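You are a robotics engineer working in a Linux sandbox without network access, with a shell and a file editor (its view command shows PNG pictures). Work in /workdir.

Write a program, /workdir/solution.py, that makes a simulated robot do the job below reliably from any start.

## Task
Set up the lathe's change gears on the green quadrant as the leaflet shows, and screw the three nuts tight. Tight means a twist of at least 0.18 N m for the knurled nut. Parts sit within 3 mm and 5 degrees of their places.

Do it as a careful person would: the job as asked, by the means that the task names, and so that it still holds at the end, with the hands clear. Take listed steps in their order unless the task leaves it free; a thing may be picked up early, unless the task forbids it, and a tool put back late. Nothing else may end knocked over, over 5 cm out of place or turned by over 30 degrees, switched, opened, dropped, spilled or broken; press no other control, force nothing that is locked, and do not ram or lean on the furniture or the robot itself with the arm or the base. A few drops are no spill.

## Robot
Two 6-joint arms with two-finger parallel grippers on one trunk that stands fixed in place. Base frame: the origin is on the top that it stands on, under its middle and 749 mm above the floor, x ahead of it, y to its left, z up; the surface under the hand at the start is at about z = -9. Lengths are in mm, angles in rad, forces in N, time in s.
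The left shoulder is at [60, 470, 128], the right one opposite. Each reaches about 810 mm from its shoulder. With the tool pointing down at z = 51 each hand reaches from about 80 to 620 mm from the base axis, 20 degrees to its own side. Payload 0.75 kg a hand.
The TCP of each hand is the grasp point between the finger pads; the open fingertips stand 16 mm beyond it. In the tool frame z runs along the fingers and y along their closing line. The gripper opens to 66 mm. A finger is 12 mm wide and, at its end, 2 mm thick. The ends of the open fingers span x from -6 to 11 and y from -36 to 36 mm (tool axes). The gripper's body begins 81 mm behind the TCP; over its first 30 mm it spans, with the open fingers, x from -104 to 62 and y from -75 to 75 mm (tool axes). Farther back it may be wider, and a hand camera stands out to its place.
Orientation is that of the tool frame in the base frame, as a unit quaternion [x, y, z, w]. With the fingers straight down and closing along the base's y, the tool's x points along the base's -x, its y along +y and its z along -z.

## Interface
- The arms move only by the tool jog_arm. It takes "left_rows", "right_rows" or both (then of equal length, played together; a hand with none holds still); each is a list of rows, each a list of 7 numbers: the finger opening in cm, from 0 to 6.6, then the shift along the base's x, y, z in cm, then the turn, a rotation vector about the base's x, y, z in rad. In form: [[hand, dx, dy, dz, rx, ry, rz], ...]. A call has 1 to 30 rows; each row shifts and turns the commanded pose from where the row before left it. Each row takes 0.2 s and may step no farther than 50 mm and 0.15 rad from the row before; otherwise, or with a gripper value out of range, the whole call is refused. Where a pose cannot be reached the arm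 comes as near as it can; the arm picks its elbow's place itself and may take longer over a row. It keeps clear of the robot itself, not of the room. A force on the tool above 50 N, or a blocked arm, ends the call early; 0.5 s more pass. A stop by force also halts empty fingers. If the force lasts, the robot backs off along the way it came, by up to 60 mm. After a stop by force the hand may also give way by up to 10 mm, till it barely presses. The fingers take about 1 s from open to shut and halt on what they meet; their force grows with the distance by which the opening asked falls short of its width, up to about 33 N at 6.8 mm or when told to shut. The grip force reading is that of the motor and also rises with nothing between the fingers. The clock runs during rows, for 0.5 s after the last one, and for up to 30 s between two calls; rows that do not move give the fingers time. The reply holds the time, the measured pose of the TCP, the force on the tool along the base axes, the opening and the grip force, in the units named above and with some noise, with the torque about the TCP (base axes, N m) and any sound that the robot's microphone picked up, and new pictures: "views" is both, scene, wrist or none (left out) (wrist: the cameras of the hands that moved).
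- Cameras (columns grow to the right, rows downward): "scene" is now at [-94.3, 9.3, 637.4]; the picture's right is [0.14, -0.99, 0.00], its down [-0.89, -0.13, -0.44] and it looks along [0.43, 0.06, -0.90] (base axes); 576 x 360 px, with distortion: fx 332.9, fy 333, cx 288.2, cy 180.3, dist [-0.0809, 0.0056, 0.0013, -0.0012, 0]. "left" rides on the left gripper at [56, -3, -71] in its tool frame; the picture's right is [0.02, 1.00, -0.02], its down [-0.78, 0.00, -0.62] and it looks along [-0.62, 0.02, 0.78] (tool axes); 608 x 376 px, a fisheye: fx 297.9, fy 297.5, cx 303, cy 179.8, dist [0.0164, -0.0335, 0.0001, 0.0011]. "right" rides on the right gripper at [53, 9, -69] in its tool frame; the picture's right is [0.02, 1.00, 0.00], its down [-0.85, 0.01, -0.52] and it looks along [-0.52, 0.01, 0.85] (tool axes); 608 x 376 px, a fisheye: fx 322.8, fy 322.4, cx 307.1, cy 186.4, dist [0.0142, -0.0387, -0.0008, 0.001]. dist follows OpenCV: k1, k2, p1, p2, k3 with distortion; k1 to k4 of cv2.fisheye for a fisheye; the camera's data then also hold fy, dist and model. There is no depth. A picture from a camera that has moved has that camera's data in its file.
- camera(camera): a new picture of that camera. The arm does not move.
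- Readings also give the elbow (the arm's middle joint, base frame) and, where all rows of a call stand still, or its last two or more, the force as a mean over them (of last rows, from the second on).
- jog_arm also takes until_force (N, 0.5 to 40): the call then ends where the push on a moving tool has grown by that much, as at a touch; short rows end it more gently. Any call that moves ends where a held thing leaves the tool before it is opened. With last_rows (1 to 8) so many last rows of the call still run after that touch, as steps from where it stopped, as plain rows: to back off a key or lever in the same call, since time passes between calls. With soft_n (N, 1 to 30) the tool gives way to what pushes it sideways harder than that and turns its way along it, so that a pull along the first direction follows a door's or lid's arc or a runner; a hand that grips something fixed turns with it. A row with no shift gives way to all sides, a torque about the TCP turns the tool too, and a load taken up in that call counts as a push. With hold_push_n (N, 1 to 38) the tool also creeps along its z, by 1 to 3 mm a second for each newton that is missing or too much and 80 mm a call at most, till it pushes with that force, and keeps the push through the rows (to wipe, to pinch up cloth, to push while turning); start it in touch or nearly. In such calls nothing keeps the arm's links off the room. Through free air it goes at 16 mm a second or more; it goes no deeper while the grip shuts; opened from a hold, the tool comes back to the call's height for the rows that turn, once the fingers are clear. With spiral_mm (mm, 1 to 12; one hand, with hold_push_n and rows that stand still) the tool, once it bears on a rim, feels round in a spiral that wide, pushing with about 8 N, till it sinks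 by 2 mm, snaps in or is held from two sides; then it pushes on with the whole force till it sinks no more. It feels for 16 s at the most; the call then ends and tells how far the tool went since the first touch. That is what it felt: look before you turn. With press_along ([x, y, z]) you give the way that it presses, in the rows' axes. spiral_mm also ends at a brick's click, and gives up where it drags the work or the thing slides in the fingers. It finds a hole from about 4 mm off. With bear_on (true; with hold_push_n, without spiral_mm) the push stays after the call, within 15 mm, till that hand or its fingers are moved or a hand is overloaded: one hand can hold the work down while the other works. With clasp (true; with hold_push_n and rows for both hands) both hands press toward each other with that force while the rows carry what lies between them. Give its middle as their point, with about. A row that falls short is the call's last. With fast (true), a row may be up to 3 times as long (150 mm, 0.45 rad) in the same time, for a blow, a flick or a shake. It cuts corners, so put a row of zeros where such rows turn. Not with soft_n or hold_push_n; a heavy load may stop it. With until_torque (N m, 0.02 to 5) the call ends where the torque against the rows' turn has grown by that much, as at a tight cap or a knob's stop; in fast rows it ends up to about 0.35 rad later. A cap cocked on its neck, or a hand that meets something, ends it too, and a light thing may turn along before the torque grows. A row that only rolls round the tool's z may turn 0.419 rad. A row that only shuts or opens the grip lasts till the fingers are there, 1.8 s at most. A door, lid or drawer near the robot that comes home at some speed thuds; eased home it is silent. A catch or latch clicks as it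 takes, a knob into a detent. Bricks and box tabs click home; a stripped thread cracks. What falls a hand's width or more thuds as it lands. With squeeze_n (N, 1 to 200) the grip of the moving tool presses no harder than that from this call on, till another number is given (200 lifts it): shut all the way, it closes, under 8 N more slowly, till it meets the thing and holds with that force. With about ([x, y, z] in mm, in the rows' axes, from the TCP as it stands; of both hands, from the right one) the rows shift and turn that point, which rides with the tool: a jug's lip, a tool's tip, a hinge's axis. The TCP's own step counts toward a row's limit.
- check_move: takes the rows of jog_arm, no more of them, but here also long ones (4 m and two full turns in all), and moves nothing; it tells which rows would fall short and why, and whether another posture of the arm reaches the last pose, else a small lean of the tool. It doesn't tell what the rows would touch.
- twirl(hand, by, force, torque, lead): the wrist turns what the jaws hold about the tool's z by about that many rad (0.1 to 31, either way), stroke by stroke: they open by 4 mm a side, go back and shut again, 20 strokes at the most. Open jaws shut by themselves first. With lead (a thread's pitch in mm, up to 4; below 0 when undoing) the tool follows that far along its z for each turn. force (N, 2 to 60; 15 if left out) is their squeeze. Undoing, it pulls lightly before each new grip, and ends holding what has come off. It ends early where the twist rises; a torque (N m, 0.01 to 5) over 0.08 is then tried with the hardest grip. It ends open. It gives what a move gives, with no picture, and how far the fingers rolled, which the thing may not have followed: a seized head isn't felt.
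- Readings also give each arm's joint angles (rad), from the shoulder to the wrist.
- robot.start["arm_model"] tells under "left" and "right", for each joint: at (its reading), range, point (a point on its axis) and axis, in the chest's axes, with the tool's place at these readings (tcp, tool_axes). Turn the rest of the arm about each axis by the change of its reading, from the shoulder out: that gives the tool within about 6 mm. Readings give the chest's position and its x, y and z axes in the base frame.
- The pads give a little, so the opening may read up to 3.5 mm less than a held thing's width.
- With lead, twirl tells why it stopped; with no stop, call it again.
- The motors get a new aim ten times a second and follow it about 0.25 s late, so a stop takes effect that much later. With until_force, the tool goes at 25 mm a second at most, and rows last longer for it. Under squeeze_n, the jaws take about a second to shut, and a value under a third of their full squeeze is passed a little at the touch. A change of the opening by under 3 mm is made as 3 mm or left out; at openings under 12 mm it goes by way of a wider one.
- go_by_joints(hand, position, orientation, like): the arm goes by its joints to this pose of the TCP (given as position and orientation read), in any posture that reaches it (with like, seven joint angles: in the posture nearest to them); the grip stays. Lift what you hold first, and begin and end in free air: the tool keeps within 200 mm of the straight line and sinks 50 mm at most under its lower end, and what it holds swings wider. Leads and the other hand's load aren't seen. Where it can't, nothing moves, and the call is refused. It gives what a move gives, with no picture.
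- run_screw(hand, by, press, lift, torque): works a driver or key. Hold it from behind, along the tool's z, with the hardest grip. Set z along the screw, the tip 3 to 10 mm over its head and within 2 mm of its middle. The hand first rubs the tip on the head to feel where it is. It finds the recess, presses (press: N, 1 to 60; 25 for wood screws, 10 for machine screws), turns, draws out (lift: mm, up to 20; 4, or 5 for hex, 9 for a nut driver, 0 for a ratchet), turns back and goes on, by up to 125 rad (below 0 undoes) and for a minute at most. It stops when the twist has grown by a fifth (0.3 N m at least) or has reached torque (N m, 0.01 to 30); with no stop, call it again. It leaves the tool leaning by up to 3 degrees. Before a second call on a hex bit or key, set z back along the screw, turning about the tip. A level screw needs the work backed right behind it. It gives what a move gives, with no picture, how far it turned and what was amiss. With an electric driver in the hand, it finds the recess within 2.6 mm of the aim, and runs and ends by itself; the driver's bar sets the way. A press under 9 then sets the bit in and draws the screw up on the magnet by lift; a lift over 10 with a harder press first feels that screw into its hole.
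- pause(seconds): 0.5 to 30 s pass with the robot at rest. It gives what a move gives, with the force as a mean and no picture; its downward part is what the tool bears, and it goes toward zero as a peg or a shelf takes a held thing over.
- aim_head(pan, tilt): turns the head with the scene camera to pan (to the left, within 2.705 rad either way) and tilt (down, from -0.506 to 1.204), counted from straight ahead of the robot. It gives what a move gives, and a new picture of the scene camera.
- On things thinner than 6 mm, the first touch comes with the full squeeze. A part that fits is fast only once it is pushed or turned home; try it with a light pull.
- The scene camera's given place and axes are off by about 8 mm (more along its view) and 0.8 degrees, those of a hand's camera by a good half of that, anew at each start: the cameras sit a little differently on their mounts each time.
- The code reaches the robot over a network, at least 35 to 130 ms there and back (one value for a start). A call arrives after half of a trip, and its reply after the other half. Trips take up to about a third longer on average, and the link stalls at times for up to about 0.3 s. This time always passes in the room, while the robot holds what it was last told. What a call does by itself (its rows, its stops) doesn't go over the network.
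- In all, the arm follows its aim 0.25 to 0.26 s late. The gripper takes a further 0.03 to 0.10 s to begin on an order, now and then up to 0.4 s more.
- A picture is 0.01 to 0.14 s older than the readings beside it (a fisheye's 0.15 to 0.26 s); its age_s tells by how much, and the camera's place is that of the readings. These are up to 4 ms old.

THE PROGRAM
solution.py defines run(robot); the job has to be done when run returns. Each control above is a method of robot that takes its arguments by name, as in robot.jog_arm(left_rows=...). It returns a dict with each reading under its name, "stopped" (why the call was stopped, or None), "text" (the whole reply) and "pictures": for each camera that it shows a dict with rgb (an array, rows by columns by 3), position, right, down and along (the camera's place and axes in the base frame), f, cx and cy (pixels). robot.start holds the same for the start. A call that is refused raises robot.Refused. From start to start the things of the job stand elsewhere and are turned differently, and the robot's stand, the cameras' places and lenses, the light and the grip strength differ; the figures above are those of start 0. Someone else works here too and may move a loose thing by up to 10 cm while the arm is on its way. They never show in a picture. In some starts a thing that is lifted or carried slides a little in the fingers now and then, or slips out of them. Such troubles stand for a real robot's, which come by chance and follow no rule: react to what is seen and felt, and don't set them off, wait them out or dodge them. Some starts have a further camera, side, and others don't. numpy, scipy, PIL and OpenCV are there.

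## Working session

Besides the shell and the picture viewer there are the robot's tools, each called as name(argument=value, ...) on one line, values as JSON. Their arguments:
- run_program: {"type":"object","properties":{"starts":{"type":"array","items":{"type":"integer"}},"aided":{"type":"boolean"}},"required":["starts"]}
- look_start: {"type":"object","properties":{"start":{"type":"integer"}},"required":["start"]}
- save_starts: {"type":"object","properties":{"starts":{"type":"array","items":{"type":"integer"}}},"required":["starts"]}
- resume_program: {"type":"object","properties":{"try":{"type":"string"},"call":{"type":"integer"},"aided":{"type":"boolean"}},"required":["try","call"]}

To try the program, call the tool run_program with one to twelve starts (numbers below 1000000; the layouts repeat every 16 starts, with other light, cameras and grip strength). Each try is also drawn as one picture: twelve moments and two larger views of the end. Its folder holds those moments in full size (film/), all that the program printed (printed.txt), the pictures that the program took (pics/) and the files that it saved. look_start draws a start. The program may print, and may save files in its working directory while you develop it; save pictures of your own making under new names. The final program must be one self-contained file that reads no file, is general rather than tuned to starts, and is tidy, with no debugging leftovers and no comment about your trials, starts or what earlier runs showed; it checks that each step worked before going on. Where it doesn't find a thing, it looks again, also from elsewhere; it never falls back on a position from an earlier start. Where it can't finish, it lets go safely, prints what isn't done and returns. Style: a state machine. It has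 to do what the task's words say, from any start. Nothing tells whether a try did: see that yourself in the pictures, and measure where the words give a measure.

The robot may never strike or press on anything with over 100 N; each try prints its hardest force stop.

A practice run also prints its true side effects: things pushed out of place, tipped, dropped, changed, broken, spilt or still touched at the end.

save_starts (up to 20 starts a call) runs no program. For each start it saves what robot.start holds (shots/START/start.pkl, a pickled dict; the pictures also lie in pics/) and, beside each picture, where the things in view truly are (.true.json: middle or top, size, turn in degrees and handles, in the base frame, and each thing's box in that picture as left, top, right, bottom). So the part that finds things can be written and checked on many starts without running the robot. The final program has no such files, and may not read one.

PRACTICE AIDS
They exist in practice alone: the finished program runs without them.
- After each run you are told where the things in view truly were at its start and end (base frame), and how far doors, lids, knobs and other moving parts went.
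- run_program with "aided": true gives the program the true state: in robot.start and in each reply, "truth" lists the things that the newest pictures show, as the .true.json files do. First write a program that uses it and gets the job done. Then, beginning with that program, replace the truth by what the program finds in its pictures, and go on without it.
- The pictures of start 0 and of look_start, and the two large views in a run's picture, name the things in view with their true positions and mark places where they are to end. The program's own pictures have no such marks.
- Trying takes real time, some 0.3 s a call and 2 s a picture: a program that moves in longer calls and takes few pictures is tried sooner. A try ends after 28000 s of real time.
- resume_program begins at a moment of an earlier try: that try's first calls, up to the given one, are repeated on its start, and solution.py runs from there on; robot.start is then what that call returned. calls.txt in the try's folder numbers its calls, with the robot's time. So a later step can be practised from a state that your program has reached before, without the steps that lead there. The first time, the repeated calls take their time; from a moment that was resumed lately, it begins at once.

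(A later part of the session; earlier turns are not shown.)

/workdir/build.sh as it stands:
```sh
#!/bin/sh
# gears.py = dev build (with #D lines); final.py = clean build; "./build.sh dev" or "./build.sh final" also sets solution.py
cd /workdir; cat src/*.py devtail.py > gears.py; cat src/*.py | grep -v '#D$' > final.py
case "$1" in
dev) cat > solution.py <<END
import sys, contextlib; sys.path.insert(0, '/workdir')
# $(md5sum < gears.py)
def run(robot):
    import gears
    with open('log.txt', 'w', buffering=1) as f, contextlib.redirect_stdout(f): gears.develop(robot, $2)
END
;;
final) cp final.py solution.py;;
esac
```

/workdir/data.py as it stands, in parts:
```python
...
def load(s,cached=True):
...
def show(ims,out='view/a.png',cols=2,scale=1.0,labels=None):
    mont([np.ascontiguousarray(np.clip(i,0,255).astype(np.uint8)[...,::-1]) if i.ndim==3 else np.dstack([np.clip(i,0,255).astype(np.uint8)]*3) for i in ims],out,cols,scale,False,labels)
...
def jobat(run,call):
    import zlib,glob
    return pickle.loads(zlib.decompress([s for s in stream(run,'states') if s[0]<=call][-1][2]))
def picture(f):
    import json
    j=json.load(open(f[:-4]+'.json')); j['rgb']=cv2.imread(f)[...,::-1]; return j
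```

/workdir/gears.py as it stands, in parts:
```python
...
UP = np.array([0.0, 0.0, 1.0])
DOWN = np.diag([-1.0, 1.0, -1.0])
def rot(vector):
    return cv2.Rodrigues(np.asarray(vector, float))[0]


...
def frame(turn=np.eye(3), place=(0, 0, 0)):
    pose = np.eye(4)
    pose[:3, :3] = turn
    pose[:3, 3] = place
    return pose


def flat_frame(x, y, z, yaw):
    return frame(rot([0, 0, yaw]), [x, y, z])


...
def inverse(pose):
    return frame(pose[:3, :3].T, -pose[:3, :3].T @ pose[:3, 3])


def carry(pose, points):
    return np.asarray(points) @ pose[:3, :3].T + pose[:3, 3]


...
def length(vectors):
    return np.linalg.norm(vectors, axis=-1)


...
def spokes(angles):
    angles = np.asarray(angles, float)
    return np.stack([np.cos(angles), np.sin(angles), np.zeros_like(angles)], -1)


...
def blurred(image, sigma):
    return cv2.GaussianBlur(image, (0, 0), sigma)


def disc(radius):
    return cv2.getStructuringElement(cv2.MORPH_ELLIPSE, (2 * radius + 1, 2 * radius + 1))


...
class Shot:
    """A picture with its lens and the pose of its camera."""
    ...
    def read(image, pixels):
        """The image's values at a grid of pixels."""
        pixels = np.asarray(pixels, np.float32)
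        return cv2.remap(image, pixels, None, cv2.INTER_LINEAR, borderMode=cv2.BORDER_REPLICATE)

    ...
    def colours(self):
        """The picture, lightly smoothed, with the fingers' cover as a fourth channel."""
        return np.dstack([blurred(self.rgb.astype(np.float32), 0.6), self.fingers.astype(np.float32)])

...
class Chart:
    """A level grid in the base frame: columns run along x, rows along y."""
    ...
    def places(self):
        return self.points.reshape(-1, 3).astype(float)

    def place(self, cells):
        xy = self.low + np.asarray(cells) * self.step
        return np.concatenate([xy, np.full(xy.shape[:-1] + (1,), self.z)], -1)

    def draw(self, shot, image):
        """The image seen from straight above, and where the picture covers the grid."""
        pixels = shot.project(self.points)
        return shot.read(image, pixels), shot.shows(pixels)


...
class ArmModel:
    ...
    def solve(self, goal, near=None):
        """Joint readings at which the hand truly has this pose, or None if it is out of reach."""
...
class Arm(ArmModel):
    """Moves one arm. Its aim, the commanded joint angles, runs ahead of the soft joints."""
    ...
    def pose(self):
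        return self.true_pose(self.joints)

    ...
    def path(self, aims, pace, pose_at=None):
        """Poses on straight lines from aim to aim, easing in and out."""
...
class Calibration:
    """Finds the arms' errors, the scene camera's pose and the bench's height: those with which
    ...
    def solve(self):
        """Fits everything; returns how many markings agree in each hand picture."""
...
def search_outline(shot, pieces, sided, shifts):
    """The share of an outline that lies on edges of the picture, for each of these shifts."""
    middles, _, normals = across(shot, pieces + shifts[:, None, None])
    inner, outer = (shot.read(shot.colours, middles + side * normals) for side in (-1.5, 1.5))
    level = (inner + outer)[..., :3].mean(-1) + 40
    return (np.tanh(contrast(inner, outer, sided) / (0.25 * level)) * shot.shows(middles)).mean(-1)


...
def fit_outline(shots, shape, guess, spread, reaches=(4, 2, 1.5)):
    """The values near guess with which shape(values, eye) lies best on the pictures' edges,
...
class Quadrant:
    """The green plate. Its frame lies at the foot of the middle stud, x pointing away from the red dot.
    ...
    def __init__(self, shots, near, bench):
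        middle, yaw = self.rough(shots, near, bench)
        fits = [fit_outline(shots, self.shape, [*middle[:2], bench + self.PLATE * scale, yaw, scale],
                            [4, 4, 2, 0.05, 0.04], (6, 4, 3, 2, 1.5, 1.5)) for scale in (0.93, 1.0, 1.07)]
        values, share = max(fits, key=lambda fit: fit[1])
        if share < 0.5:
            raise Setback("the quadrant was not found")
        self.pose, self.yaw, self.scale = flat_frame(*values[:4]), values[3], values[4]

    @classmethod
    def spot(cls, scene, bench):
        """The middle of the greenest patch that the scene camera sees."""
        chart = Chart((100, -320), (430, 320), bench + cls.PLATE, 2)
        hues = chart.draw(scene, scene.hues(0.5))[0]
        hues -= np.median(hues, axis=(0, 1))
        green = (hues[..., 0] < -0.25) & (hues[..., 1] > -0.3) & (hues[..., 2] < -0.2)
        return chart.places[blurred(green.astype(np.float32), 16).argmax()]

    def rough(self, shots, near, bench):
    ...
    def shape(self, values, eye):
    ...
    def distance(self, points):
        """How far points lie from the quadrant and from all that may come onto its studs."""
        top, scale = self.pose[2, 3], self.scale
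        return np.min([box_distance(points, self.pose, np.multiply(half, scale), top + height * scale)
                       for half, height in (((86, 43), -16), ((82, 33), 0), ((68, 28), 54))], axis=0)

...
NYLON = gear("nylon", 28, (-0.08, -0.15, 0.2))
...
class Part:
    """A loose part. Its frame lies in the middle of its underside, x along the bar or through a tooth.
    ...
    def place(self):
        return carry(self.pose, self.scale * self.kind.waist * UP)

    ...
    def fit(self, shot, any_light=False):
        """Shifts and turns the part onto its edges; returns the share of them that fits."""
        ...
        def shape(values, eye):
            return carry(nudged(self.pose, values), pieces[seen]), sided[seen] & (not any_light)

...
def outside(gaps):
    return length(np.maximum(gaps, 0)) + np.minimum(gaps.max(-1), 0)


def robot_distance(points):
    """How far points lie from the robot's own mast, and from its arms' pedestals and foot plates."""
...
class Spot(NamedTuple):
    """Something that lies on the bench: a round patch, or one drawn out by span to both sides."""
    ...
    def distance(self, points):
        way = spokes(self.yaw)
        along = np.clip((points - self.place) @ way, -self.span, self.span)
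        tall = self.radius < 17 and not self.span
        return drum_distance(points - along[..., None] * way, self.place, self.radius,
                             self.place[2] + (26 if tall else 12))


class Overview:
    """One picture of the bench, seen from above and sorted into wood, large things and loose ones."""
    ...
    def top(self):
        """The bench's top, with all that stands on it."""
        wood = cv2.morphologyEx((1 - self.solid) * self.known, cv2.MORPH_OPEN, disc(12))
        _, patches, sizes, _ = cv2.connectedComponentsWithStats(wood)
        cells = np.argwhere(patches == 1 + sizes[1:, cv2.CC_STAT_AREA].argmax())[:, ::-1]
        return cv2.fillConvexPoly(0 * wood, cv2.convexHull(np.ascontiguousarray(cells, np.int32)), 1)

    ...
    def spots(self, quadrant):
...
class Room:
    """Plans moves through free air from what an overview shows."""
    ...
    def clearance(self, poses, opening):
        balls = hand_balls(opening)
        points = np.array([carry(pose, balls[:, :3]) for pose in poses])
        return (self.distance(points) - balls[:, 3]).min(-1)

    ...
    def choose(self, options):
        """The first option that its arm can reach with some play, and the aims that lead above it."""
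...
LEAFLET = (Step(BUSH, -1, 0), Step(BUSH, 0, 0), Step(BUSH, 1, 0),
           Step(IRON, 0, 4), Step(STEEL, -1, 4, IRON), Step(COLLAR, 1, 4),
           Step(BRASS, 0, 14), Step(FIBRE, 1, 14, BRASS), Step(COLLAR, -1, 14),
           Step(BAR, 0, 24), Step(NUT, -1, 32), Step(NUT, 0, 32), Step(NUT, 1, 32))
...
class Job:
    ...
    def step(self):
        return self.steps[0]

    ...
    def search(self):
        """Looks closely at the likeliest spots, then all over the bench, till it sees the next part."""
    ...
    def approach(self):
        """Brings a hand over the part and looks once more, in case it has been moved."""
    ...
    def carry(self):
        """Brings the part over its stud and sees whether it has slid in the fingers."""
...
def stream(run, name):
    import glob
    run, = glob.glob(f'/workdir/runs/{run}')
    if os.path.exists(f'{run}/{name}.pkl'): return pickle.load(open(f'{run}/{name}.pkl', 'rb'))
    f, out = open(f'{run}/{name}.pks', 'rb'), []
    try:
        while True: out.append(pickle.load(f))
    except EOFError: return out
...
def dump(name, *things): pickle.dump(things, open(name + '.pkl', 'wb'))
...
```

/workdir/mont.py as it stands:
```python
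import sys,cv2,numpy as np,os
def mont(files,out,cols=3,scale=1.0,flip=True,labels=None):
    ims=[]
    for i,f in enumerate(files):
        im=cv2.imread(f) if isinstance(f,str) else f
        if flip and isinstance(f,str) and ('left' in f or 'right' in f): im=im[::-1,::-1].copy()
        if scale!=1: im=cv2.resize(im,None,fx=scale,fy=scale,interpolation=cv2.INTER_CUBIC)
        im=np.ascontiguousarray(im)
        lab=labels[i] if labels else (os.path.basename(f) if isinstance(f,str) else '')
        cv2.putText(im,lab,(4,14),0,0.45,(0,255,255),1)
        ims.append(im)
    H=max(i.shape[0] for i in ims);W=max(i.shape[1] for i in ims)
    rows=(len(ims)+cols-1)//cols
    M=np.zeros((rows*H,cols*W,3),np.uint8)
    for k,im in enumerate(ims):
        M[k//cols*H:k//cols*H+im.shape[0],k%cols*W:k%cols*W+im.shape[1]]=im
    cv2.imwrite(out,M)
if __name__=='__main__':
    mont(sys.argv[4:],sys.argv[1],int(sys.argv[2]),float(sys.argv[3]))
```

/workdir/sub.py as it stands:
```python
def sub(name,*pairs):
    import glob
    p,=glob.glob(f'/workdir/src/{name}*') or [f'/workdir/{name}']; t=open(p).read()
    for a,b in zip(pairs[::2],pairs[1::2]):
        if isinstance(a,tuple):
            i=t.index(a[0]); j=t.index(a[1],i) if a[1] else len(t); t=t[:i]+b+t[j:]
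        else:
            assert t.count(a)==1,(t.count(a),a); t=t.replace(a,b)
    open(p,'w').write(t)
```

View /workdir/view/a.png

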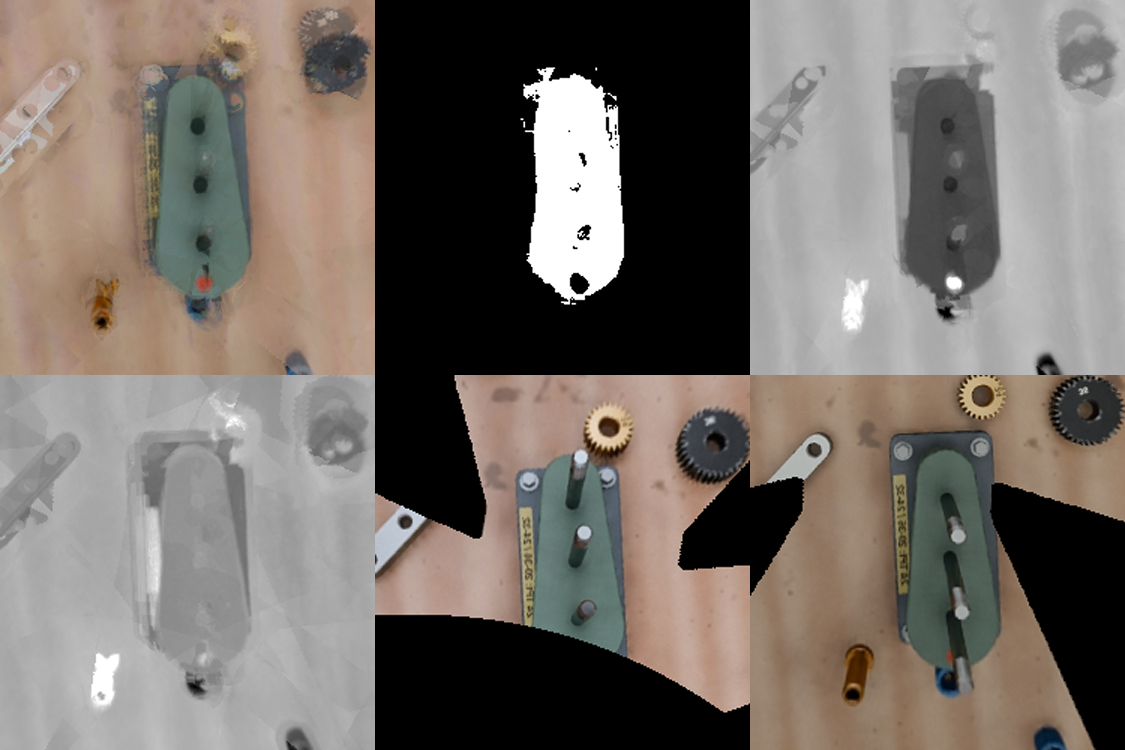

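```bash
cd /workdir && export OMP_NUM_THREADS=1 OPENBLAS_NUM_THREADS=1; python3 - <<'E'
from sub import sub
sub('g_', ('''        middle, yaw = self.rough(shots, near, bench)''','''        if share < 0.5:'''),
'''        middle, yaw = self.rough(shots, near, bench)
        shifts, fits = Chart((-12, -12), (13, 13), 0, 1.5).places, []
        for scale in (0.93, 1.0, 1.07):
            guess = np.array([*middle[:2], bench + self.PLATE * scale, yaw, scale])
            guess[:3] += shifts[sum(search_outline(shot, *self.shape(guess, shot.eye), shifts) for shot in shots).argmax()]
            fits.append(fit_outline(shots, self.shape, guess, [4, 4, 2, 0.05, 0.04], (6, 4, 3, 2, 1.5, 1.5)))
        values, share = max(fits, key=lambda fit: fit[1])
        self.shares = np.array([fit[1] for fit in fits])  #D
''')
E
./build.sh; cat > t_v.py <<'E'
from data import *
import glob,sys
def cached(r):
    f=f'runs/{r}/close.pkl'
    if not os.path.exists(f):
        scene,shots=pickle.load(open(f'runs/{r}/cal.pkl','rb')); arms=[shots[0].arm,shots[-1].arm]
        c=Calibration(arms,scene,shots,-5.); c.solve(); pickle.dump(([s for k,s in enumerate(shots) if 4<=k%10<=8],Quadrant.spot(scene,c.bench),c.bench),open(f,'wb'))
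    return pickle.load(open(f,'rb'))
for r in ['q101']+[d.split('/')[1] for d in sorted(glob.glob('runs/0[34][189]*/cal.pkl')) if d[5:8]>'037']:
    close,near,bench=pickle.load(open('q101.pkl','rb')) if r=='q101' else cached(r)
    t=time.time(); q=Quadrant(close,near,bench); m,y=q.rough(close,near,bench)
    print(r,q.shares,'rough off',m[:2]-q.pose[:2,3],'%.3f'%(y-q.yaw),'near',near[:2]-q.pose[:2,3],'%.1fs'%(time.time()-t))
E
timeout 560 python3 t_v.py
```

```text
q101 [0.73 0.73 0.18] rough off [-1.95 -6.45] -0.007 near [-8.06  2.12] 1.5s
038_start10 [0.74 0.74 0.74] rough off [-1.51 -5.71] -0.028 near [ -7.59 -13.93] 1.6s
038_start12 [0.23 0.75 0.75] rough off [-1.43 -2.39] -0.025 near [  4.04 -29.38] 1.8s
038_start15 [0.13 0.65 0.65] rough off [-2.25  0.75] -0.035 near [-5.65 -2.63] 1.8s
038_start3 [0.76 0.76 0.26] rough off [-1.3   1.07] -0.010 near [-7.    2.85] 1.6s
038_start7 [0.72 0.72 0.17] rough off [-0.79 -3.54] -0.010 near [-9.41  2.03] 1.6s
038_start8 [0.74 0.74 0.74] rough off [0.53 1.47] 0.002 near [-0.57 -3.86] 1.5s
039_start48 [0.68 0.68 0.68] rough off [-0.42  0.18] -0.009 near [-8.2  10.42] 1.6s
039_start49 [0.18 0.71 0.71] rough off [-1.29 -1.57] -0.020 near [ 3.29 13.01] 1.7s
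039_start50 [0.18 0.73 0.73] rough off [-1.16 -0.53] -0.018 near [ 1.03 -9.08] 1.9s
039_start54 [0.76 0.76 0.43] rough off [-2.81 -1.21] -0.032 near [-1.87 -3.51] 2.0s
039_start61 [0.79 0.79 0.2 ] rough off [-1.88 -1.67] -0.020 near [-6.42  2.49] 1.8s
039_start62 [0.72 0.72 0.72] rough off [-0.88 -1.4 ] -0.009 near [-8.2  -0.88] 1.9s
041_start101 [0.71 0.71 0.17] rough off [-0.13 -4.7 ] 0.017 near [-8.1   2.06] 1.9s
041_start200 [0.75 0.75 0.75] rough off [-0.69  0.97] -0.011 near [-6.94  3.94] 1.8s
041_start201 [0.74 0.74 0.74] rough off [-0.77 -0.84] -0.002 near [-16.32 -11.23] 1.9s
041_start202 [0.74 0.74 0.74] rough off [-1.14 -2.43] -0.012 near [ -8.   -17.77] 1.8s
041_start203 [0.75 0.75 0.29] rough off [ 0.46 -2.34] 0.006 near [ 2.46 16.63] 1.8s
041_start204 [0.13 0.69 0.69] rough off [-1.12  0.84] -0.019 near [-6.44  4.77] 1.8s
041_start205 [0.8 0.8 0.2] rough off [-0.28 -0.24] -0.001 near [-6.12  7.16] 1.8s
041_start206 [0.42 0.72 0.72] rough off [-2.66 -1.91] -0.036 near [-6.74  6.92] 1.8s
041_start207 [0.15 0.69 0.69] rough off [-0.8   0.59] -0.019 near [ -1.24 -19.29] 1.8s
041_start208 [0.74 0.73 0.73] rough off [-1.18  0.9 ] -0.016 near [-7.44  3.93] 1.8s
041_start209 [0.22 0.74 0.74] rough off [0.24 1.91] -0.012 near [-2.72  7.99] 1.7s
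041_start210 [0.23 0.71 0.71] rough off [-0.33  1.25] -0.008 near [-5.03 -7.22] 1.7s
```

```bash
cd /workdir && export OMP_NUM_THREADS=1 OPENBLAS_NUM_THREADS=1; cat > t_w.py <<'E'
from data import *
import glob,sys
ims=[];lab=[]
def greenness(hues):
    hues = hues - np.median(hues, axis=(0,1))
    return (np.minimum(hues[...,1], 0)*.8 - hues[...,0]).astype(np.float32)
for r in [d.split('/')[1] for d in sorted(glob.glob('runs/*/close.pkl'))]:
    close,near,bench=pickle.load(open(f'runs/{r}/close.pkl','rb')); j=jobat(r,200); scene=pickle.load(open(f'runs/{r}/cal.pkl','rb'))[0]; scene.pose=j.scene_pose
    chart = Chart(near[:2] - 125, near[:2] + 125, bench + 30, 1.0); layers=[]
    for shot in close:
        drawn, known = chart.draw(shot, np.dstack([shot.hues(0.7), shot.colours[..., 3]]))
        layers.append(np.ma.masked_array(drawn[..., :2], np.dstack([~known | (drawn[..., 3] > 0)] * 2)))
    g=greenness(np.ma.median(np.ma.stack(layers), axis=0).filled(0))
    c2 = Chart((100, -320), (430, 320), bench + 30, 2); g2=greenness(c2.draw(scene, scene.hues(0.5))[0]); b=blurred(g2,12); p=c2.places[b.argmax()]
    far=length(c2.points[...,:2]-j.quadrant.pose[:2,3])>120
    print(r,carry(inverse(j.quadrant.pose),p)[:2],'%.2f %.2f'%(b.max(),b[far].max()),carry(inverse(j.quadrant.pose),near)[:2],'|',carry(inverse(j.quadrant.pose),chart.places[blurred(g,15).argmax()])[:2])
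    ims.append(60+500*g[20:230,50:200]); lab.append(r[9:])
show(ims,cols=8,labels=lab)
E
python3 t_w.py
```

```text
038_start10 [-10.03  -9.95] 0.22 0.01 [12.33 -9.94] | [-38.39  -3.8 ]
038_start12 [ -8.13 205.7 ] -0.00 -0.00 [29.6  -1.85] | [ -69.6  -109.36]
038_start15 [-12.85  -7.56] 0.23 0.01 [ 1.62 -6.02] | [ 7.41 -1.94]
038_start3 [-8.43 -4.99] 0.05 0.01 [-4.57 -6.02] | [-28.98  -0.51]
038_start7 [-3.64 -8.92] 0.25 0.02 [-3.64 -8.92] | [-27.56  -0.61]
038_start8 [-7.93 -4.92] 0.12 -0.00 [ 3.88 -0.4 ] | [ 3.88 -0.4 ]
039_start48 [-15.52  -2.38] 0.04 0.00 [-12.15  -5.32] | [-31.26   0.67]
039_start49 [-13.01  -1.26] 0.01 -0.00 [-13.4   0.7] | [ 4.25 -0.9 ]
039_start50 [-8.29 -5.98] 0.04 -0.00 [8.9  2.07] | [-0.8  -1.07]
039_start54 [-5.36 -9.43] 0.12 -0.00 [ 3.33 -2.18] | [ 3.15 -4.17]
039_start61 [ -6.47 -10.43] 0.22 -0.00 [-2.48 -6.42] | [-10.49  -3.44]
039_start62 [-10.18  -9.34] 0.30 0.01 [ 1.75 -8.06] | [-11.04  -1.39]
041_start101 [-3.68 -8.28] 0.31 0.02 [-1.69 -8.18] | [-7.   -1.42]
041_start200 [-3.64 -7.11] 0.29 0.03 [-3.64 -7.11] | [ 7.14 -1.64]
041_start201 [ -9.09 -10.13] 0.02 -0.01 [ 13.99 -14.03] | [-10.35  -3.24]
041_start202 [ -6.32 -11.04] 0.13 -0.00 [ 16.05 -11.06] | [-2.11 -4.7 ]
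041_start203 [308.51 135.52] -0.01 -0.01 [-16.57   2.84] | [45.34 -1.56]
041_start204 [-12.23  -6.14] 0.33 0.03 [-5.95 -5.37] | [ 0.14 -0.48]
041_start205 [-11.15  -8.14] 0.16 -0.01 [-7.15 -6.13] | [-4.16 -1.12]
041_start206 [-12.33  -6.11] 0.27 0.02 [-6.15 -7.45] | [-34.85  -2.54]
041_start207 [-5.85 -6.35] 0.09 -0.01 [18.81 -4.45] | [ 0.08 -1.27]
041_start208 [-9.55 -5.21] 0.12 -0.00 [-5.68 -6.22] | [2.14 0.02]
041_start209 [-9.67 -2.62] 0.01 -0.00 [-7.32 -4.2 ] | [-144.38   50.48]
041_start210 [-8.37 -4.02] 0.08 -0.00 [ 7.75 -4.16] | [1.22 0.12]
```

View /workdir/view/a.png

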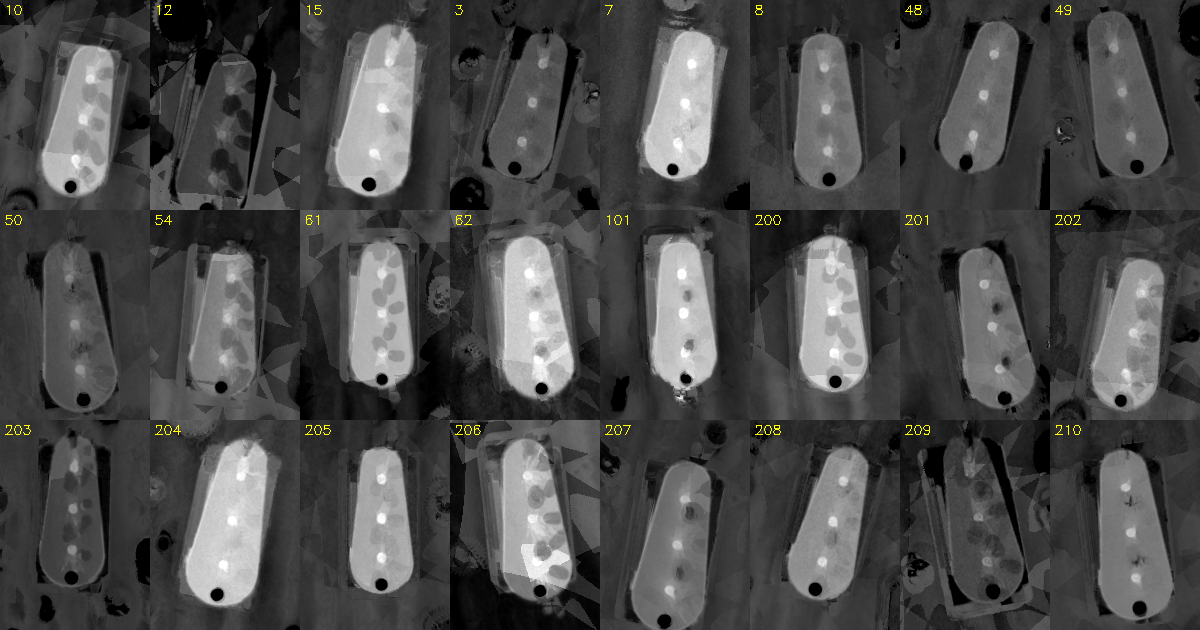

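```bash
cd /workdir && export OMP_NUM_THREADS=1 OPENBLAS_NUM_THREADS=1; cat > t_w.py <<'E'
from data import *
import glob,sys
for r in [d.split('/')[1] for d in sorted(glob.glob('runs/*/close.pkl'))]:
    close,near,bench=pickle.load(open(f'runs/{r}/close.pkl','rb')); j=jobat(r,200); scene=pickle.load(open(f'runs/{r}/cal.pkl','rb'))[0]; scene.pose=j.scene_pose
    c2 = Chart((100, -320), (430, 320), bench + 30, 2); h=c2.draw(scene, scene.hues(0.5))[0]; w=np.median(h,axis=(0,1)); h=h-w
    loc=carry(inverse(j.quadrant.pose),c2.points); on=(np.abs(loc[...,0])<60)&(np.abs(loc[...,1])<16)
    g=np.clip(-h[...,0]-0.1,0,0.2)*(h[...,2]<-0.2)
    b=blurred(g,16); p=c2.places[b.argmax()]; far=length(loc[...,:2])>140
    print(r[9:],'wood',w[:2],'plate',np.median(h[on],axis=0),carry(inverse(j.quadrant.pose),p)[:2],'%.3f %.3f'%(b.max(),b[far].max()))
E
python3 t_w.py
```

```text
10 wood [0.27 0.16] plate [-0.38 -0.12 -0.26] [12.33 -9.94] 0.108 0.023
12 wood [0.24 0.41] plate [-0.27 -0.32 -0.28] [ 9.21 -1.81] 0.085 0.027
15 wood [0.26 0.2 ] plate [-0.4  -0.17 -0.33] [ 5.57 -6.7 ] 0.144 0.049
3 wood [0.15 0.35] plate [-0.29 -0.28 -0.34] [-2.64 -6.54] 0.117 0.018
7 wood [0.12 0.16] plate [-0.35 -0.07 -0.33] [-5.61 -8.57] 0.130 0.025
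8 wood [0.01 0.21] plate [-0.25 -0.12 -0.12] [ 26.57 -15.41] 0.026 0.007
48 wood [0.03 0.39] plate [-0.26 -0.25 -0.48] [-12.15  -5.32] 0.095 0.017
49 wood [0.14 0.38] plate [-0.25 -0.29 -0.29] [ 5.81 -3.65] 0.083 0.013
50 wood [0.1  0.18] plate [-0.19 -0.18 -0.35] [-2.33 -5.28] 0.059 0.003
54 wood [0.08 0.17] plate [-0.24 -0.12 -0.42] [-1.2  -7.79] 0.083 0.007
61 wood [0.2 0.2] plate [-0.43 -0.21 -0.31] [ 1.52 -8.42] 0.133 0.026
62 wood [0.29 0.24] plate [-0.41 -0.07 -0.34] [ 3.74 -7.85] 0.140 0.017
101 wood [0.18 0.12] plate [-0.42 -0.05 -0.38] [-1.69 -8.18] 0.131 0.014
200 wood [0.15 0.11] plate [-0.39 -0.04 -0.53] [-3.64 -7.11] 0.135 0.024
201 wood [0.19 0.42] plate [-0.28 -0.31 -0.15] [-3.55 -7.08] 0.034 0.021
202 wood [0.09 0.28] plate [-0.29 -0.15 -0.19] [ 21.95 -12.14] 0.052 0.020
203 wood [0.1  0.38] plate [-0.24 -0.3  -0.14] [ 21.06 -14.02] 0.025 0.014
204 wood [0.3  0.21] plate [-0.45 -0.07 -0.4 ] [-8.31 -6.93] 0.144 0.039
205 wood [0.1  0.36] plate [-0.4  -0.23 -0.45] [-3.15 -6.12] 0.127 0.017
206 wood [0.08 0.19] plate [-0.34 -0.04 -0.47] [-4.16 -7.23] 0.136 0.017
207 wood [0.09 0.37] plate [-0.26 -0.2  -0.1 ] [ 30.94 -16.65] 0.030 0.006
208 wood [0.12 0.14] plate [-0.26 -0.12 -0.39] [-5.68 -6.22] 0.094 0.017
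209 wood [0.01 0.4 ] plate [-0.25 -0.28 -0.42] [-6.94 -6.17] 0.095 0.013
210 wood [0.01 0.3 ] plate [-0.25 -0.19 -0.27] [ 5.77 -4.39] 0.081 0.012
```

```bash
cd /workdir && export OMP_NUM_THREADS=1 OPENBLAS_NUM_THREADS=1; python3 - <<'E'
from sub import sub
sub('g_', ('''    @classmethod
    def spot(''','''    def rough('''), '')
sub('i_', '''    def large(self, quadrant):
        """The leaflet, boxes, and whatever lies beyond the bench's edges."""
        solid = self.solid * (quadrant.distance(self.chart.points) > 10) if quadrant else self.solid
        cores = cv2.morphologyEx(np.pad(solid, 50, "edge"), cv2.MORPH_OPEN, disc(21))[50:-50, 50:-50]
''', '''    def greenest(self):
        """The middle of the broadest greenish patch in front of the robot."""
        ahead = (np.abs(self.chart.points[..., :2] - (265, 0)) < (165, 320)).all(-1)
        return self.chart.places[blurred(np.clip(-self.odd[..., 0], 0, 0.15) * self.solid * ahead, 16).argmax()]

    def large(self, quadrant):
        """The leaflet, boxes, and whatever lies beyond the bench's edges."""
        solid = (self.solid | self.plainly) * (quadrant.distance(self.chart.points) > 10)
        cores = cv2.morphologyEx(np.pad(solid, 50, "edge"), cv2.MORPH_OPEN, disc(21))[50:-50, 50:-50]
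''', '''        strange = strange.astype(np.float32)
''', '''        strange, self.plainly = strange.astype(np.float32), (strange > 5) & self.known
''')
sub('k_', '''        near = Quadrant.spot(scene, self.bench)
        self.room = Room(Overview(scene, self.bench), Spot(near, 100, None))
''', '''        overview = Overview(scene, self.bench)
        near = overview.greenest() + 24 * UP
        self.room = Room(overview, Spot(near, 100, None))
''', "Quadrant(close, Quadrant.spot(scene, self.bench), self.bench)", "Quadrant(close, Overview(scene, self.bench).greenest(), self.bench)")
E
./build.sh; cat > t_w.py <<'E'
from data import *
import glob,sys,re
ims=[];lab=[]
for r in [d.split('/')[1] for d in sorted(glob.glob('runs/*/close.pkl'))]:
    close,near,bench=pickle.load(open(f'runs/{r}/close.pkl','rb')); j=jobat(r,200); scene=pickle.load(open(f'runs/{r}/cal.pkl','rb'))[0]; scene.pose=j.scene_pose
    o=Overview(scene,bench); p=o.greenest(); q=Quadrant(close,p,bench)
    print(r[9:],carry(inverse(j.quadrant.pose),p)[:2],q.shares,end='; ')
    v=o.chart.draw(scene,scene.rgb)[0].copy()*o.known[...,None]; v[o.solid>0]=(255,255,255); v[o.large(j.quadrant)>0]=(255,0,0); v[o.top()==0]//=2
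    ims.append(v.transpose(1,0,2)[::-1,::-1][:310]); lab.append(r[9:])
show(ims,cols=4,scale=.55,labels=lab)
E
python3 t_w.py
```

```text
10 [-5.57  3.46] [0.73 0.73 0.74]; 12 [-11.57   6.45] [0.23 0.75 0.75]; 15 [-2.92  2.89] [0.13 0.65 0.65]; 3 [3.44 8.39] [0.76 0.76 0.26]; 7 [-3.86  1.28] [0.72 0.72 0.17]; 8 [-6.46  7.16] [0.74 0.74 0.74]; 48 [-9.13  6.3 ] [0.68 0.68 0.68]; 49 [-12.61   6.98] [0.18 0.71 0.71]; 50 [-9.91  7.93] [0.22 0.73 0.73]; 54 [-2.11  4.34] [0.76 0.76 0.76]; 61 [-0.5   1.58] [0.79 0.79 0.18]; 62 [-7.49  3.02] [0.72 0.72 0.72]; 101 [-6.14  1.62] [0.71 0.71 0.18]; 200 [-0.07  3.06] [0.75 0.75 0.75]; 201 [-14.66   9.19] [0.74 0.74 0.74]; 202 [-1.47  4.34] [0.74 0.74 0.74]; 203 [-8.48  6.66] [0.75 0.75 0.29]; 204 [-2.41  2.08] [0.13 0.69 0.69]; 205 [-3.17  5.88] [0.8 0.8 0.2]; 206 [-7.67  6.47] [0.72 0.72 0.72]; 207 [-13.37   9.13] [0.19 0.69 0.69]; 208 [-6.53  6.4 ] [0.74 0.73 0.73]; 209 [-13.55   6.8 ] [0.22 0.74 0.74]; 210 [-11.75   7.67] [0.23 0.71 0.71]; 
```

View /workdir/view/a.png

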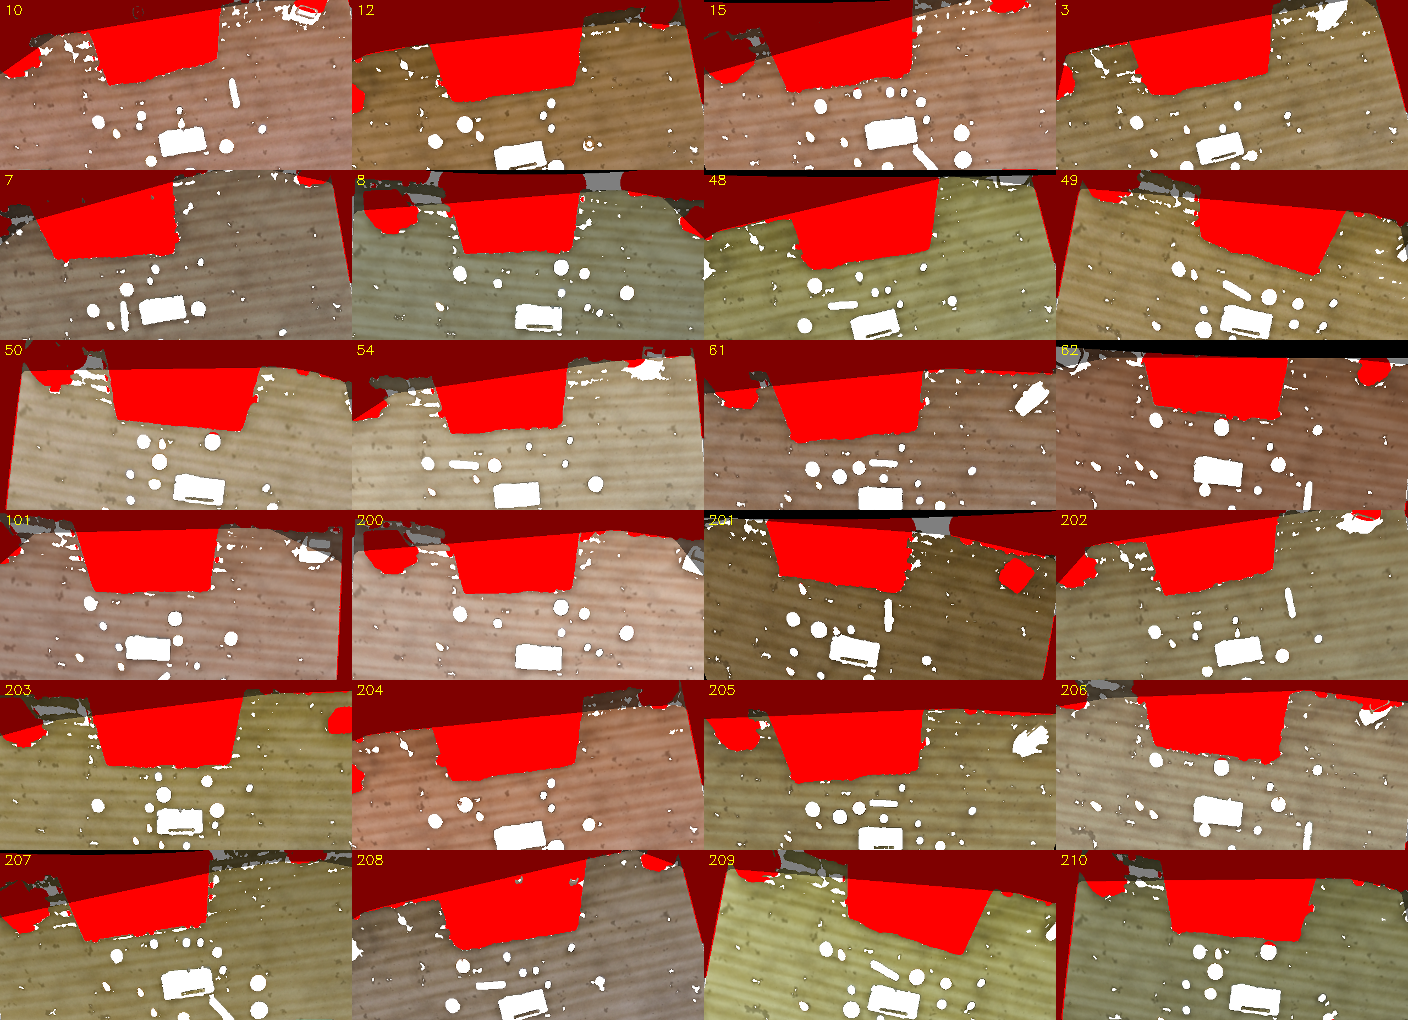

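```bash
cd /workdir && export OMP_NUM_THREADS=1 OPENBLAS_NUM_THREADS=1; cat > t_x.py <<'E'
from data import *
import glob,sys,re
for d in sorted(glob.glob('runs/041*')):
    r=d[5:]; T=pickle.load(open(d+'/truth.pkl','rb'))[0] or []
    L=[t for t in T if 'leaflet' in t['name']]
    if not L: continue
    j=jobat(r,200); t=L[0]; m=np.array(t['middle']); n=spokes(np.radians(t['turn'] if 'turn' in t else t['turn_deg'])+np.pi/2); s=np.arange(0,200.)
    P=m-s[:,None]*n; c=(P[:,:2]-j.room.chart.low)/2; g=map_coordinates(j.room.gaps[0],[c[:,1],c[:,0]],order=1); f=s[(g>0).argmax()]
    print(r,t.get('size'),f,'lean %.2f'%(f/(m[2]-j.bench)))
E
python3 t_x.py 2>&1 | tail -12; python3 -c "
import pickle; print([t for t in pickle.load(open('/workdir/runs/041_start202/truth.pkl','rb'))[0] if 'leaf' in str(t)])"
```

```text
Traceback (most recent call last):
  File "/workdir/t_x.py", line 7, in <module>
    j=jobat(r,200); t=L[0]; m=np.array(t['middle']); n=spokes(np.radians(t['turn'] if 'turn' in t else t['turn_deg'])+np.pi/2); s=np.arange(0,200.)
                                       ~^^^^^^^^^^
KeyError: 'middle'
[{'name': 'leaflet', 'centre': [625.0, 78.0, 125.0], 'size': [406.0, 186.0, 256.0], 'yaw': -75.0, 'tilt': 0, 'foot_top_z': [-3.0, 253.0]}]
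```

```bash
cd /workdir && export OMP_NUM_THREADS=1 OPENBLAS_NUM_THREADS=1; python3 - <<'E'
from sub import sub
sub('j_', ('''    def distance(self, points):''','''    def clearance('''), '''    def gap(self, gaps, points, slant=(0, 0)):
        """How far beside a patch of the bench points lie when they are let down to it at that slant."""
        cells = (points[..., :2] - (points[..., 2:] - self.bench) * slant - self.chart.low) / self.chart.step
        return map_coordinates(gaps, [cells[..., 1], cells[..., 0]], order=1, mode="nearest")

    def distance(self, points):
        """How far points lie from everything. Large things count as boxes and as boards that lean
        away from the robot, and the bench's far edges as walls."""
        (large, beyond), height = self.gaps, points[..., 2] - self.bench
        boxes = outside(np.stack([self.gap(large, points), height - 55], -1))
        boards = [np.maximum(0.85 * self.gap(large, points, (0.58, side)), height - 300) for side in (-0.2, 0.2)]
        things = [thing.distance(points) for thing in (self.quadrant, *self.spots)]
        return np.min([boxes, *boards, self.gap(beyond, points), robot_distance(points), *things], axis=0)

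''')
E
./build.sh; cat > t_x.py <<'E'
from data import *
import glob,sys,re
def board(t,bench):
    w,d,h=t['size']; P=flat_frame(*t['centre'][:2],bench+h/2,np.radians(t['yaw'])+np.pi/2)@frame(rot([0,np.arctan2(d,h),0]))
    return lambda p: outside(np.abs(carry(inverse(P),p))-(3,w/2,np.hypot(d,h)/2))
if __name__=='__main__':
  rng=np.random.default_rng(0); pts=rng.uniform((300,-500,0),(680,560,330),(300000,3))
  for d in sorted(glob.glob('runs/041*')):
    r=d[5:]; T=pickle.load(open(d+'/truth.pkl','rb'))[0] or []
    L=[t for t in T if 'leaflet' in t['name']]
    if not L: continue
    j=jobat(r,200); true=board(L[0],j.bench)(pts); p=pts[true<3]
    sh=Shot(picture(sorted(glob.glob(f'runs/{r}/pics/*scene.png'))[-1])); sh.pose=j.scene_pose; room=Room(Overview(sh,j.bench),j.quadrant)
    m=room.distance(p); print(r,L[0]['size'],'lean %.2f'%(L[0]['size'][1]/L[0]['size'][2]),'worst %.0f'%m.max(),p[m.argmax()],'park',room.clearance([frame(DOWN,[280,470*s,260]) for s in(1,-1)],66))
E
python3 t_x.py
```

```text
041_start101 [421.0, 193.0, 266.0] lean 0.73 worst 1 [504.49 294.41   2.34] park [178.68  38.72]
041_start200 [391.0, 179.0, 247.0] lean 0.72 worst 11 [485.71 232.88   2.78] park [178.68 178.68]
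041_start201 [435.0, 199.0, 274.0] lean 0.73 worst 2 [504.32 -78.78   0.23] park [178.68  44.61]
041_start202 [406.0, 186.0, 256.0] lean 0.73 worst 9 [492.78 255.69  12.63] park [178.68 178.68]
041_start203 [447.0, 205.0, 283.0] lean 0.72 worst 6 [ 505.05 -204.36   15.7 ] park [178.68 178.68]
041_start204 [452.0, 207.0, 286.0] lean 0.72 worst -2 [ 512.66 -173.15   13.11] park [178.68 132.41]
041_start205 [446.0, 204.0, 282.0] lean 0.72 worst -5 [432.05 305.8    5.04] park [178.68 178.68]
041_start206 [443.0, 203.0, 280.0] lean 0.72 worst -0 [580.07 284.81  19.47] park [178.68  44.32]
041_start208 [445.0, 204.0, 281.0] lean 0.73 worst -2 [ 520.89 -180.04    3.15] park [178.68 138.79]
041_start209 [436.0, 200.0, 276.0] lean 0.72 worst 2 [ 501.43 -332.56  125.67] park [119.27 178.68]
```

```bash
cd /workdir && export OMP_NUM_THREADS=1 OPENBLAS_NUM_THREADS=1; python3 - <<'E'
from sub import sub
sub('j_', '''        ahead = self.chart.points[..., 0]
        self.gaps = []
        for mask in (overview.large(quadrant) * (ahead > 200), (1 - overview.top()) * (ahead > 450)):
''','''        ahead, top = self.chart.points[..., 0], overview.top()
        self.gaps = []
        for mask in (overview.large(quadrant) * top * (ahead > 200), (1 - top) * (ahead > 450)):
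''')
E
./build.sh; cat > t_y.py <<'E'
from data import *
import glob,sys,re
Arm.allowed=lambda s,a: True
class Done(Exception): pass
def best(j,part,spots):
    j.part=part; j.steps=[[s for s in LEAFLET if s.kind is part.kind][0]]; j.room.spots=spots
    for a in j.arms: a.aim=a.joints=a.solve(frame(DOWN,[280,470*a.side,260]))
    def travel(options): raise Done(j.room.choose(sorted(options,key=lambda o:o.cost))[0])
    j.travel=travel
    try: j.approach()
    except Done as e: return e.args[0].cost
    except NoWay: return None
def job(r):
    j=jobat(r,200); sh=Shot(picture(sorted(glob.glob(f'runs/{r}/pics/*scene.png'))[-1])); sh.pose=j.scene_pose; o=Overview(sh,j.bench); j.room=Room(o,j.quadrant); return j,o.spots(j.quadrant)
if __name__=='__main__':
  for d in sorted(glob.glob('runs/041*')):
    r=d[5:]; j,spots=job(r); out=[]
    for s,_,p in stream(r,'spots'):
        if p and p.kind is not NYLON and not p.tilt:
            own=min(spots,key=lambda o:length(o.place[:2]-p.place[:2])); c=best(j,p,[o for o in spots if own.distance(o.place)>2])
            if c is None or c>3.3 or length(own.place[:2]-p.place[:2])>9: out.append('%s %s %s'%(p.kind.name,np.int32(p.place[:2]),c and round(c,1)))
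    print(r,out,flush=True)
E
timeout 550 python3 t_y.py; grep -B8 -A12 "no hand can" runs/038_start15/log.txt | cut -c1-160
```

```text
041_start101 ['iron gear [404   3] 4.3']
041_start200 ['bush [ 95 327] 5.7']
041_start201 ['tie bar [416 -31] 4.0', 'bush [354 156] 5.5']
041_start202 ['bush [349 -21] 5.4']
041_start203 ['collar [446  62] 4.5']
041_start204 ['nut [377 -56] 3.3', 'steel gear [83 49] 5.0', 'bush [159  52] 5.5']
041_start205 []
041_start206 ['tie bar [ 228 -277] 3.6', 'nut [ 53 -66] 4.9', 'iron gear [482  37] 5.0']
041_start207 ['collar [462 -38] 5.6', 'collar [457  79] 4.8']
041_start208 ['iron gear [146 321] 4.1']
041_start209 ['tie bar [361 -18] 5.3']
041_start210 ['steel gear [ 187 -351] 5.5', 'tie bar [ 88 -61] 4.7']
453 grasp   shut w -0.7 sure 0.61 [ 1.2  0.3 -0.5]
462 carry   hover sure 0.76 [-0.3  0.3 -5.6] stretch 534
470 thread   lowered 22.9 [0.3 0.4] [-2.3 -3.8 14. ]
  wiggled 17.7 [0.6 0.9] [-1.  -4.1 17.7]
498 press   pressed 1.1 [0.1 0.1] [ 1.4  4.4 38.7]
528 inspect   after sure 0.78 [-0.1 -0.7  0.2]
530 survey == collar on the last stud
533 search   far [-78.1 -17.1] unlike 1.7 co2:0.48 nu2:0.34
540 approach Setback in approach: no hand can get there
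540 recover
541 survey == collar on the last stud
547 search   far [-78.1 -17. ] unlike 1.7 None
  far [457.4  81.1] unlike 2.8 co0:0.67
562 approach   seen left sure 0.58 [0.3 0.1 0. ]
566 grasp   shut w -1.7 sure 0.56 [ 0.1  0.3 -0.4]
581 set_down   put [129.7  30.8] 0.1 [-1.  -0.4  4.9]
603 survey == collar on the last stud
609 search   far [-78.1 -17.1] unlike 1.7 None
  far [130.4  28.3] unlike 1.7 co0:0.75
627 approach   seen right sure 0.82 [-0.2  0.4  1. ]
635 grasp   shut w -1.4 sure 0.47 [0.3 0.4 0. ]
```

```bash
cd /workdir && for f in runs/0[23]*/log.txt; do if grep -q "no longer there" $f; then echo "== $f"; grep -E "far|no longer there" $f | grep -B1 -A2 "no longer there" | cut -c1-100; fi; done
```

```text
== runs/034_start3/log.txt
163 search   far [154.7 265.7] unlike 2.0 bu0:0.63 co0:0.36 nu0:0.45 bu3:0.55
Setback in approach: the bush is no longer there
176 search   far [167.2 332.4] unlike 2.2 bu0:0.85
244 search   far [239.9 284.5] unlike 2.1 bu0:0.52 co0:0.37 nu0:0.46 bu2:0.35 bu3:0.53
Setback in approach: the bush is no longer there
258 search   far [240.1 284.3] unlike 2.1 bu0:0.54 co0:0.54 nu0:0.49 bu2:0.33 bu3:0.51
281 search   far [236.  286.9] unlike 2.2 bu0:0.65 nu0:0.48 bu3:0.54
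== runs/034_start5/log.txt
214 search   far [261.1 349.9] unlike 0.9 bu0:0.46 nu0:0.49 bu3:0.68
Setback in approach: the bush is no longer there
228 search   far [113.9 216.8] unlike 1.9 bu0:0.37 co0:0.40 nu0:0.51 bu3:0.59
253 search   far [260.7 349.5] unlike 1.1 bu0:0.48 co0:0.33 nu0:0.50 bu3:0.62
--
299 search   far [260.3 349.5] unlike 1.2 bu0:0.35 co0:0.33 nu0:0.45 bu3:0.62
Setback in approach: the bush is no longer there
313 search   far [112.6 218. ] unlike 1.8 bu0:0.52 co0:0.30 nu0:0.48 bu3:0.47
382 search   far [260.4 349.5] unlike 1.1 bu0:0.41 co0:0.37 nu0:0.42 bu3:0.59
404 search   far [260.6 350.1] unlike 1.0 bu0:0.58 co0:0.35 nu0:0.48 bu3:0.64
Setback in approach: the bush is no longer there
418 search   far [260.7 350. ] unlike 1.0 bu0:0.41 co0:0.50 nu0:0.49 bu3:0.57
439 search   far [260.7 351.4] unlike 1.0 bu0:0.45 co0:0.39 nu0:0.48 bu3:0.66
== runs/035_start4/log.txt
422 search   far [  44.8 -260.8] unlike 0.9 st0:0.92
Setback in approach: the steel gear is no longer there
439 search   far [  27.2 -319.3] unlike 0.5 st0:0.74
483 search   far [ 354.6 -238.9] unlike 0.6 st0:0.72
== runs/035_start5/log.txt
74 search   far [230.2 199.6] unlike 1.3 bu0:0.61
Setback in approach: the bush is no longer there
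87 search   far [217.2 259.5] unlike 1.2 bu0:0.62 bu2:0.45
164 search   far [113.1 216.2] unlike 1.9 bu0:0.60
== runs/038_start12/log.txt
514 search   far [324.3 103.4] unlike 1.9 st0:0.99
Setback in approach: the steel gear is no longer there
526 search   far [399.3  40.2] unlike 1.2 st0:0.68
621 search   far [157.2 241.8] unlike 1.7 co0:0.88
== runs/038_start15/log.txt
  far [463.4 -37.5] unlike 3.3 co0:0.68
Setback in approach: the collar is no longer there
928 search   far [-78.2  28. ] unlike 1.0 None
  far [432.6  50.5] unlike 2.9 co0:0.58
```

```bash
cd /workdir && export OMP_NUM_THREADS=1 OPENBLAS_NUM_THREADS=1; cat > t_z.py <<'E'
from t_y import *
rng=np.random.default_rng(1); n=0; bad=0
for d in sorted(glob.glob('runs/041*')):
    r=d[5:]; j,spots=job(r); out=[]
    for s,_,p in stream(r,'spots'):
        if p and p.kind is not NYLON and not p.tilt:
          for k in range(3):
            own=min(spots,key=lambda o:length(o.place[:2]-p.place[:2])); j.room.spots=others=[o for o in spots if own.distance(o.place)>2]
            pl=np.r_[p.place[:2],j.bench]+rng.uniform(55,100)*spokes(rng.uniform(0,7)); q=Part(p.kind,p.scale,pl,p.yaw)
            pts=pl+2*UP+np.linspace(-45,45,7)[:,None]*spokes(p.yaw)*(p.kind is BAR); gap=j.room.distance(pts).min()-(11 if p.kind is BAR else p.kind.radius)
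            if gap<10: continue
            n+=1; j.setbacks=int(sys.argv[1])
            if best(j,q,others) is None: bad+=1; out.append('%s %s gap %.0f'%(p.kind.name,np.int32(pl[:2]),gap))
    print(r,out,flush=True)
print(bad,n)
E
timeout 570 python3 t_z.py 0
```

```text
041_start101 []
041_start200 []
041_start201 []
041_start202 []
041_start203 []
041_start204 []
041_start205 []
041_start206 []
041_start207 []
041_start208 []
041_start209 []
041_start210 []
0 281
```

```bash
cd /workdir && python3 - <<'E'
import glob,re
for f in sorted(glob.glob('runs/0[234]*/log.txt')):
    L=open(f).read().split('\n'); step=''; lifts=0
    for i,l in enumerate(L):
        if '==' in l: step=l.split('==')[1]
        if 'shut w' in l: lifts+=1
        if 'held thing left' in l:
            nxt=[x for x in L[i:i+12] if 'far [' in x and 'None' not in x]
            print(f[5:-8],'lift',lifts,step[:14],re.search(r'in (\w+):',l).group(1),re.search(r'row \d+',l).group(),nxt and nxt[0].split('far')[1][:70])
E
cat x3.py
```

```text
from gears import *
import x2
def main(robot):
    Part.__getstate__=lambda s:{k:v for k,v in s.__dict__.items() if not callable(v)}
    j=resumed(robot,'031_start8',290)
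    try: j.steps=[Step(NUT,0,0)]; j.survey(); j.search(); print(j.part.tilt); j.part.tilt and x2.tip(j,2.65,.36)
    except Setback as e: print(e); j.recover()
    Job.prepare=lambda s:State.SURVEY
    ident=Spot.identify
    for kind,at in ((NUT,(190,100)),(BUSH,(358,234)),(COLLAR,(405,-300))):
        j.steps=[Step(kind,0,0)]; j.begin_step(); last=[np.array(at)]
        Job.promise=lambda s,sp: length(sp.place[:2]-last[0])+200*(sp.unlike(kind,s.scale)>4)
        try:
            for k in range(4):
                j.survey(); say(j,State.SEARCH); j.search()
                if not j.part.tilt: break
                j.approach(); j.grasp(); j.set_down(); last[0]=j.arm.pose[:2,3]
        except Setback as e: print(e); j.recover()
    j.park()Traceback (most recent call last):
  File "<stdin>", line 9, in <module>
AttributeError: 'NoneType' object has no attribute 'group'
```

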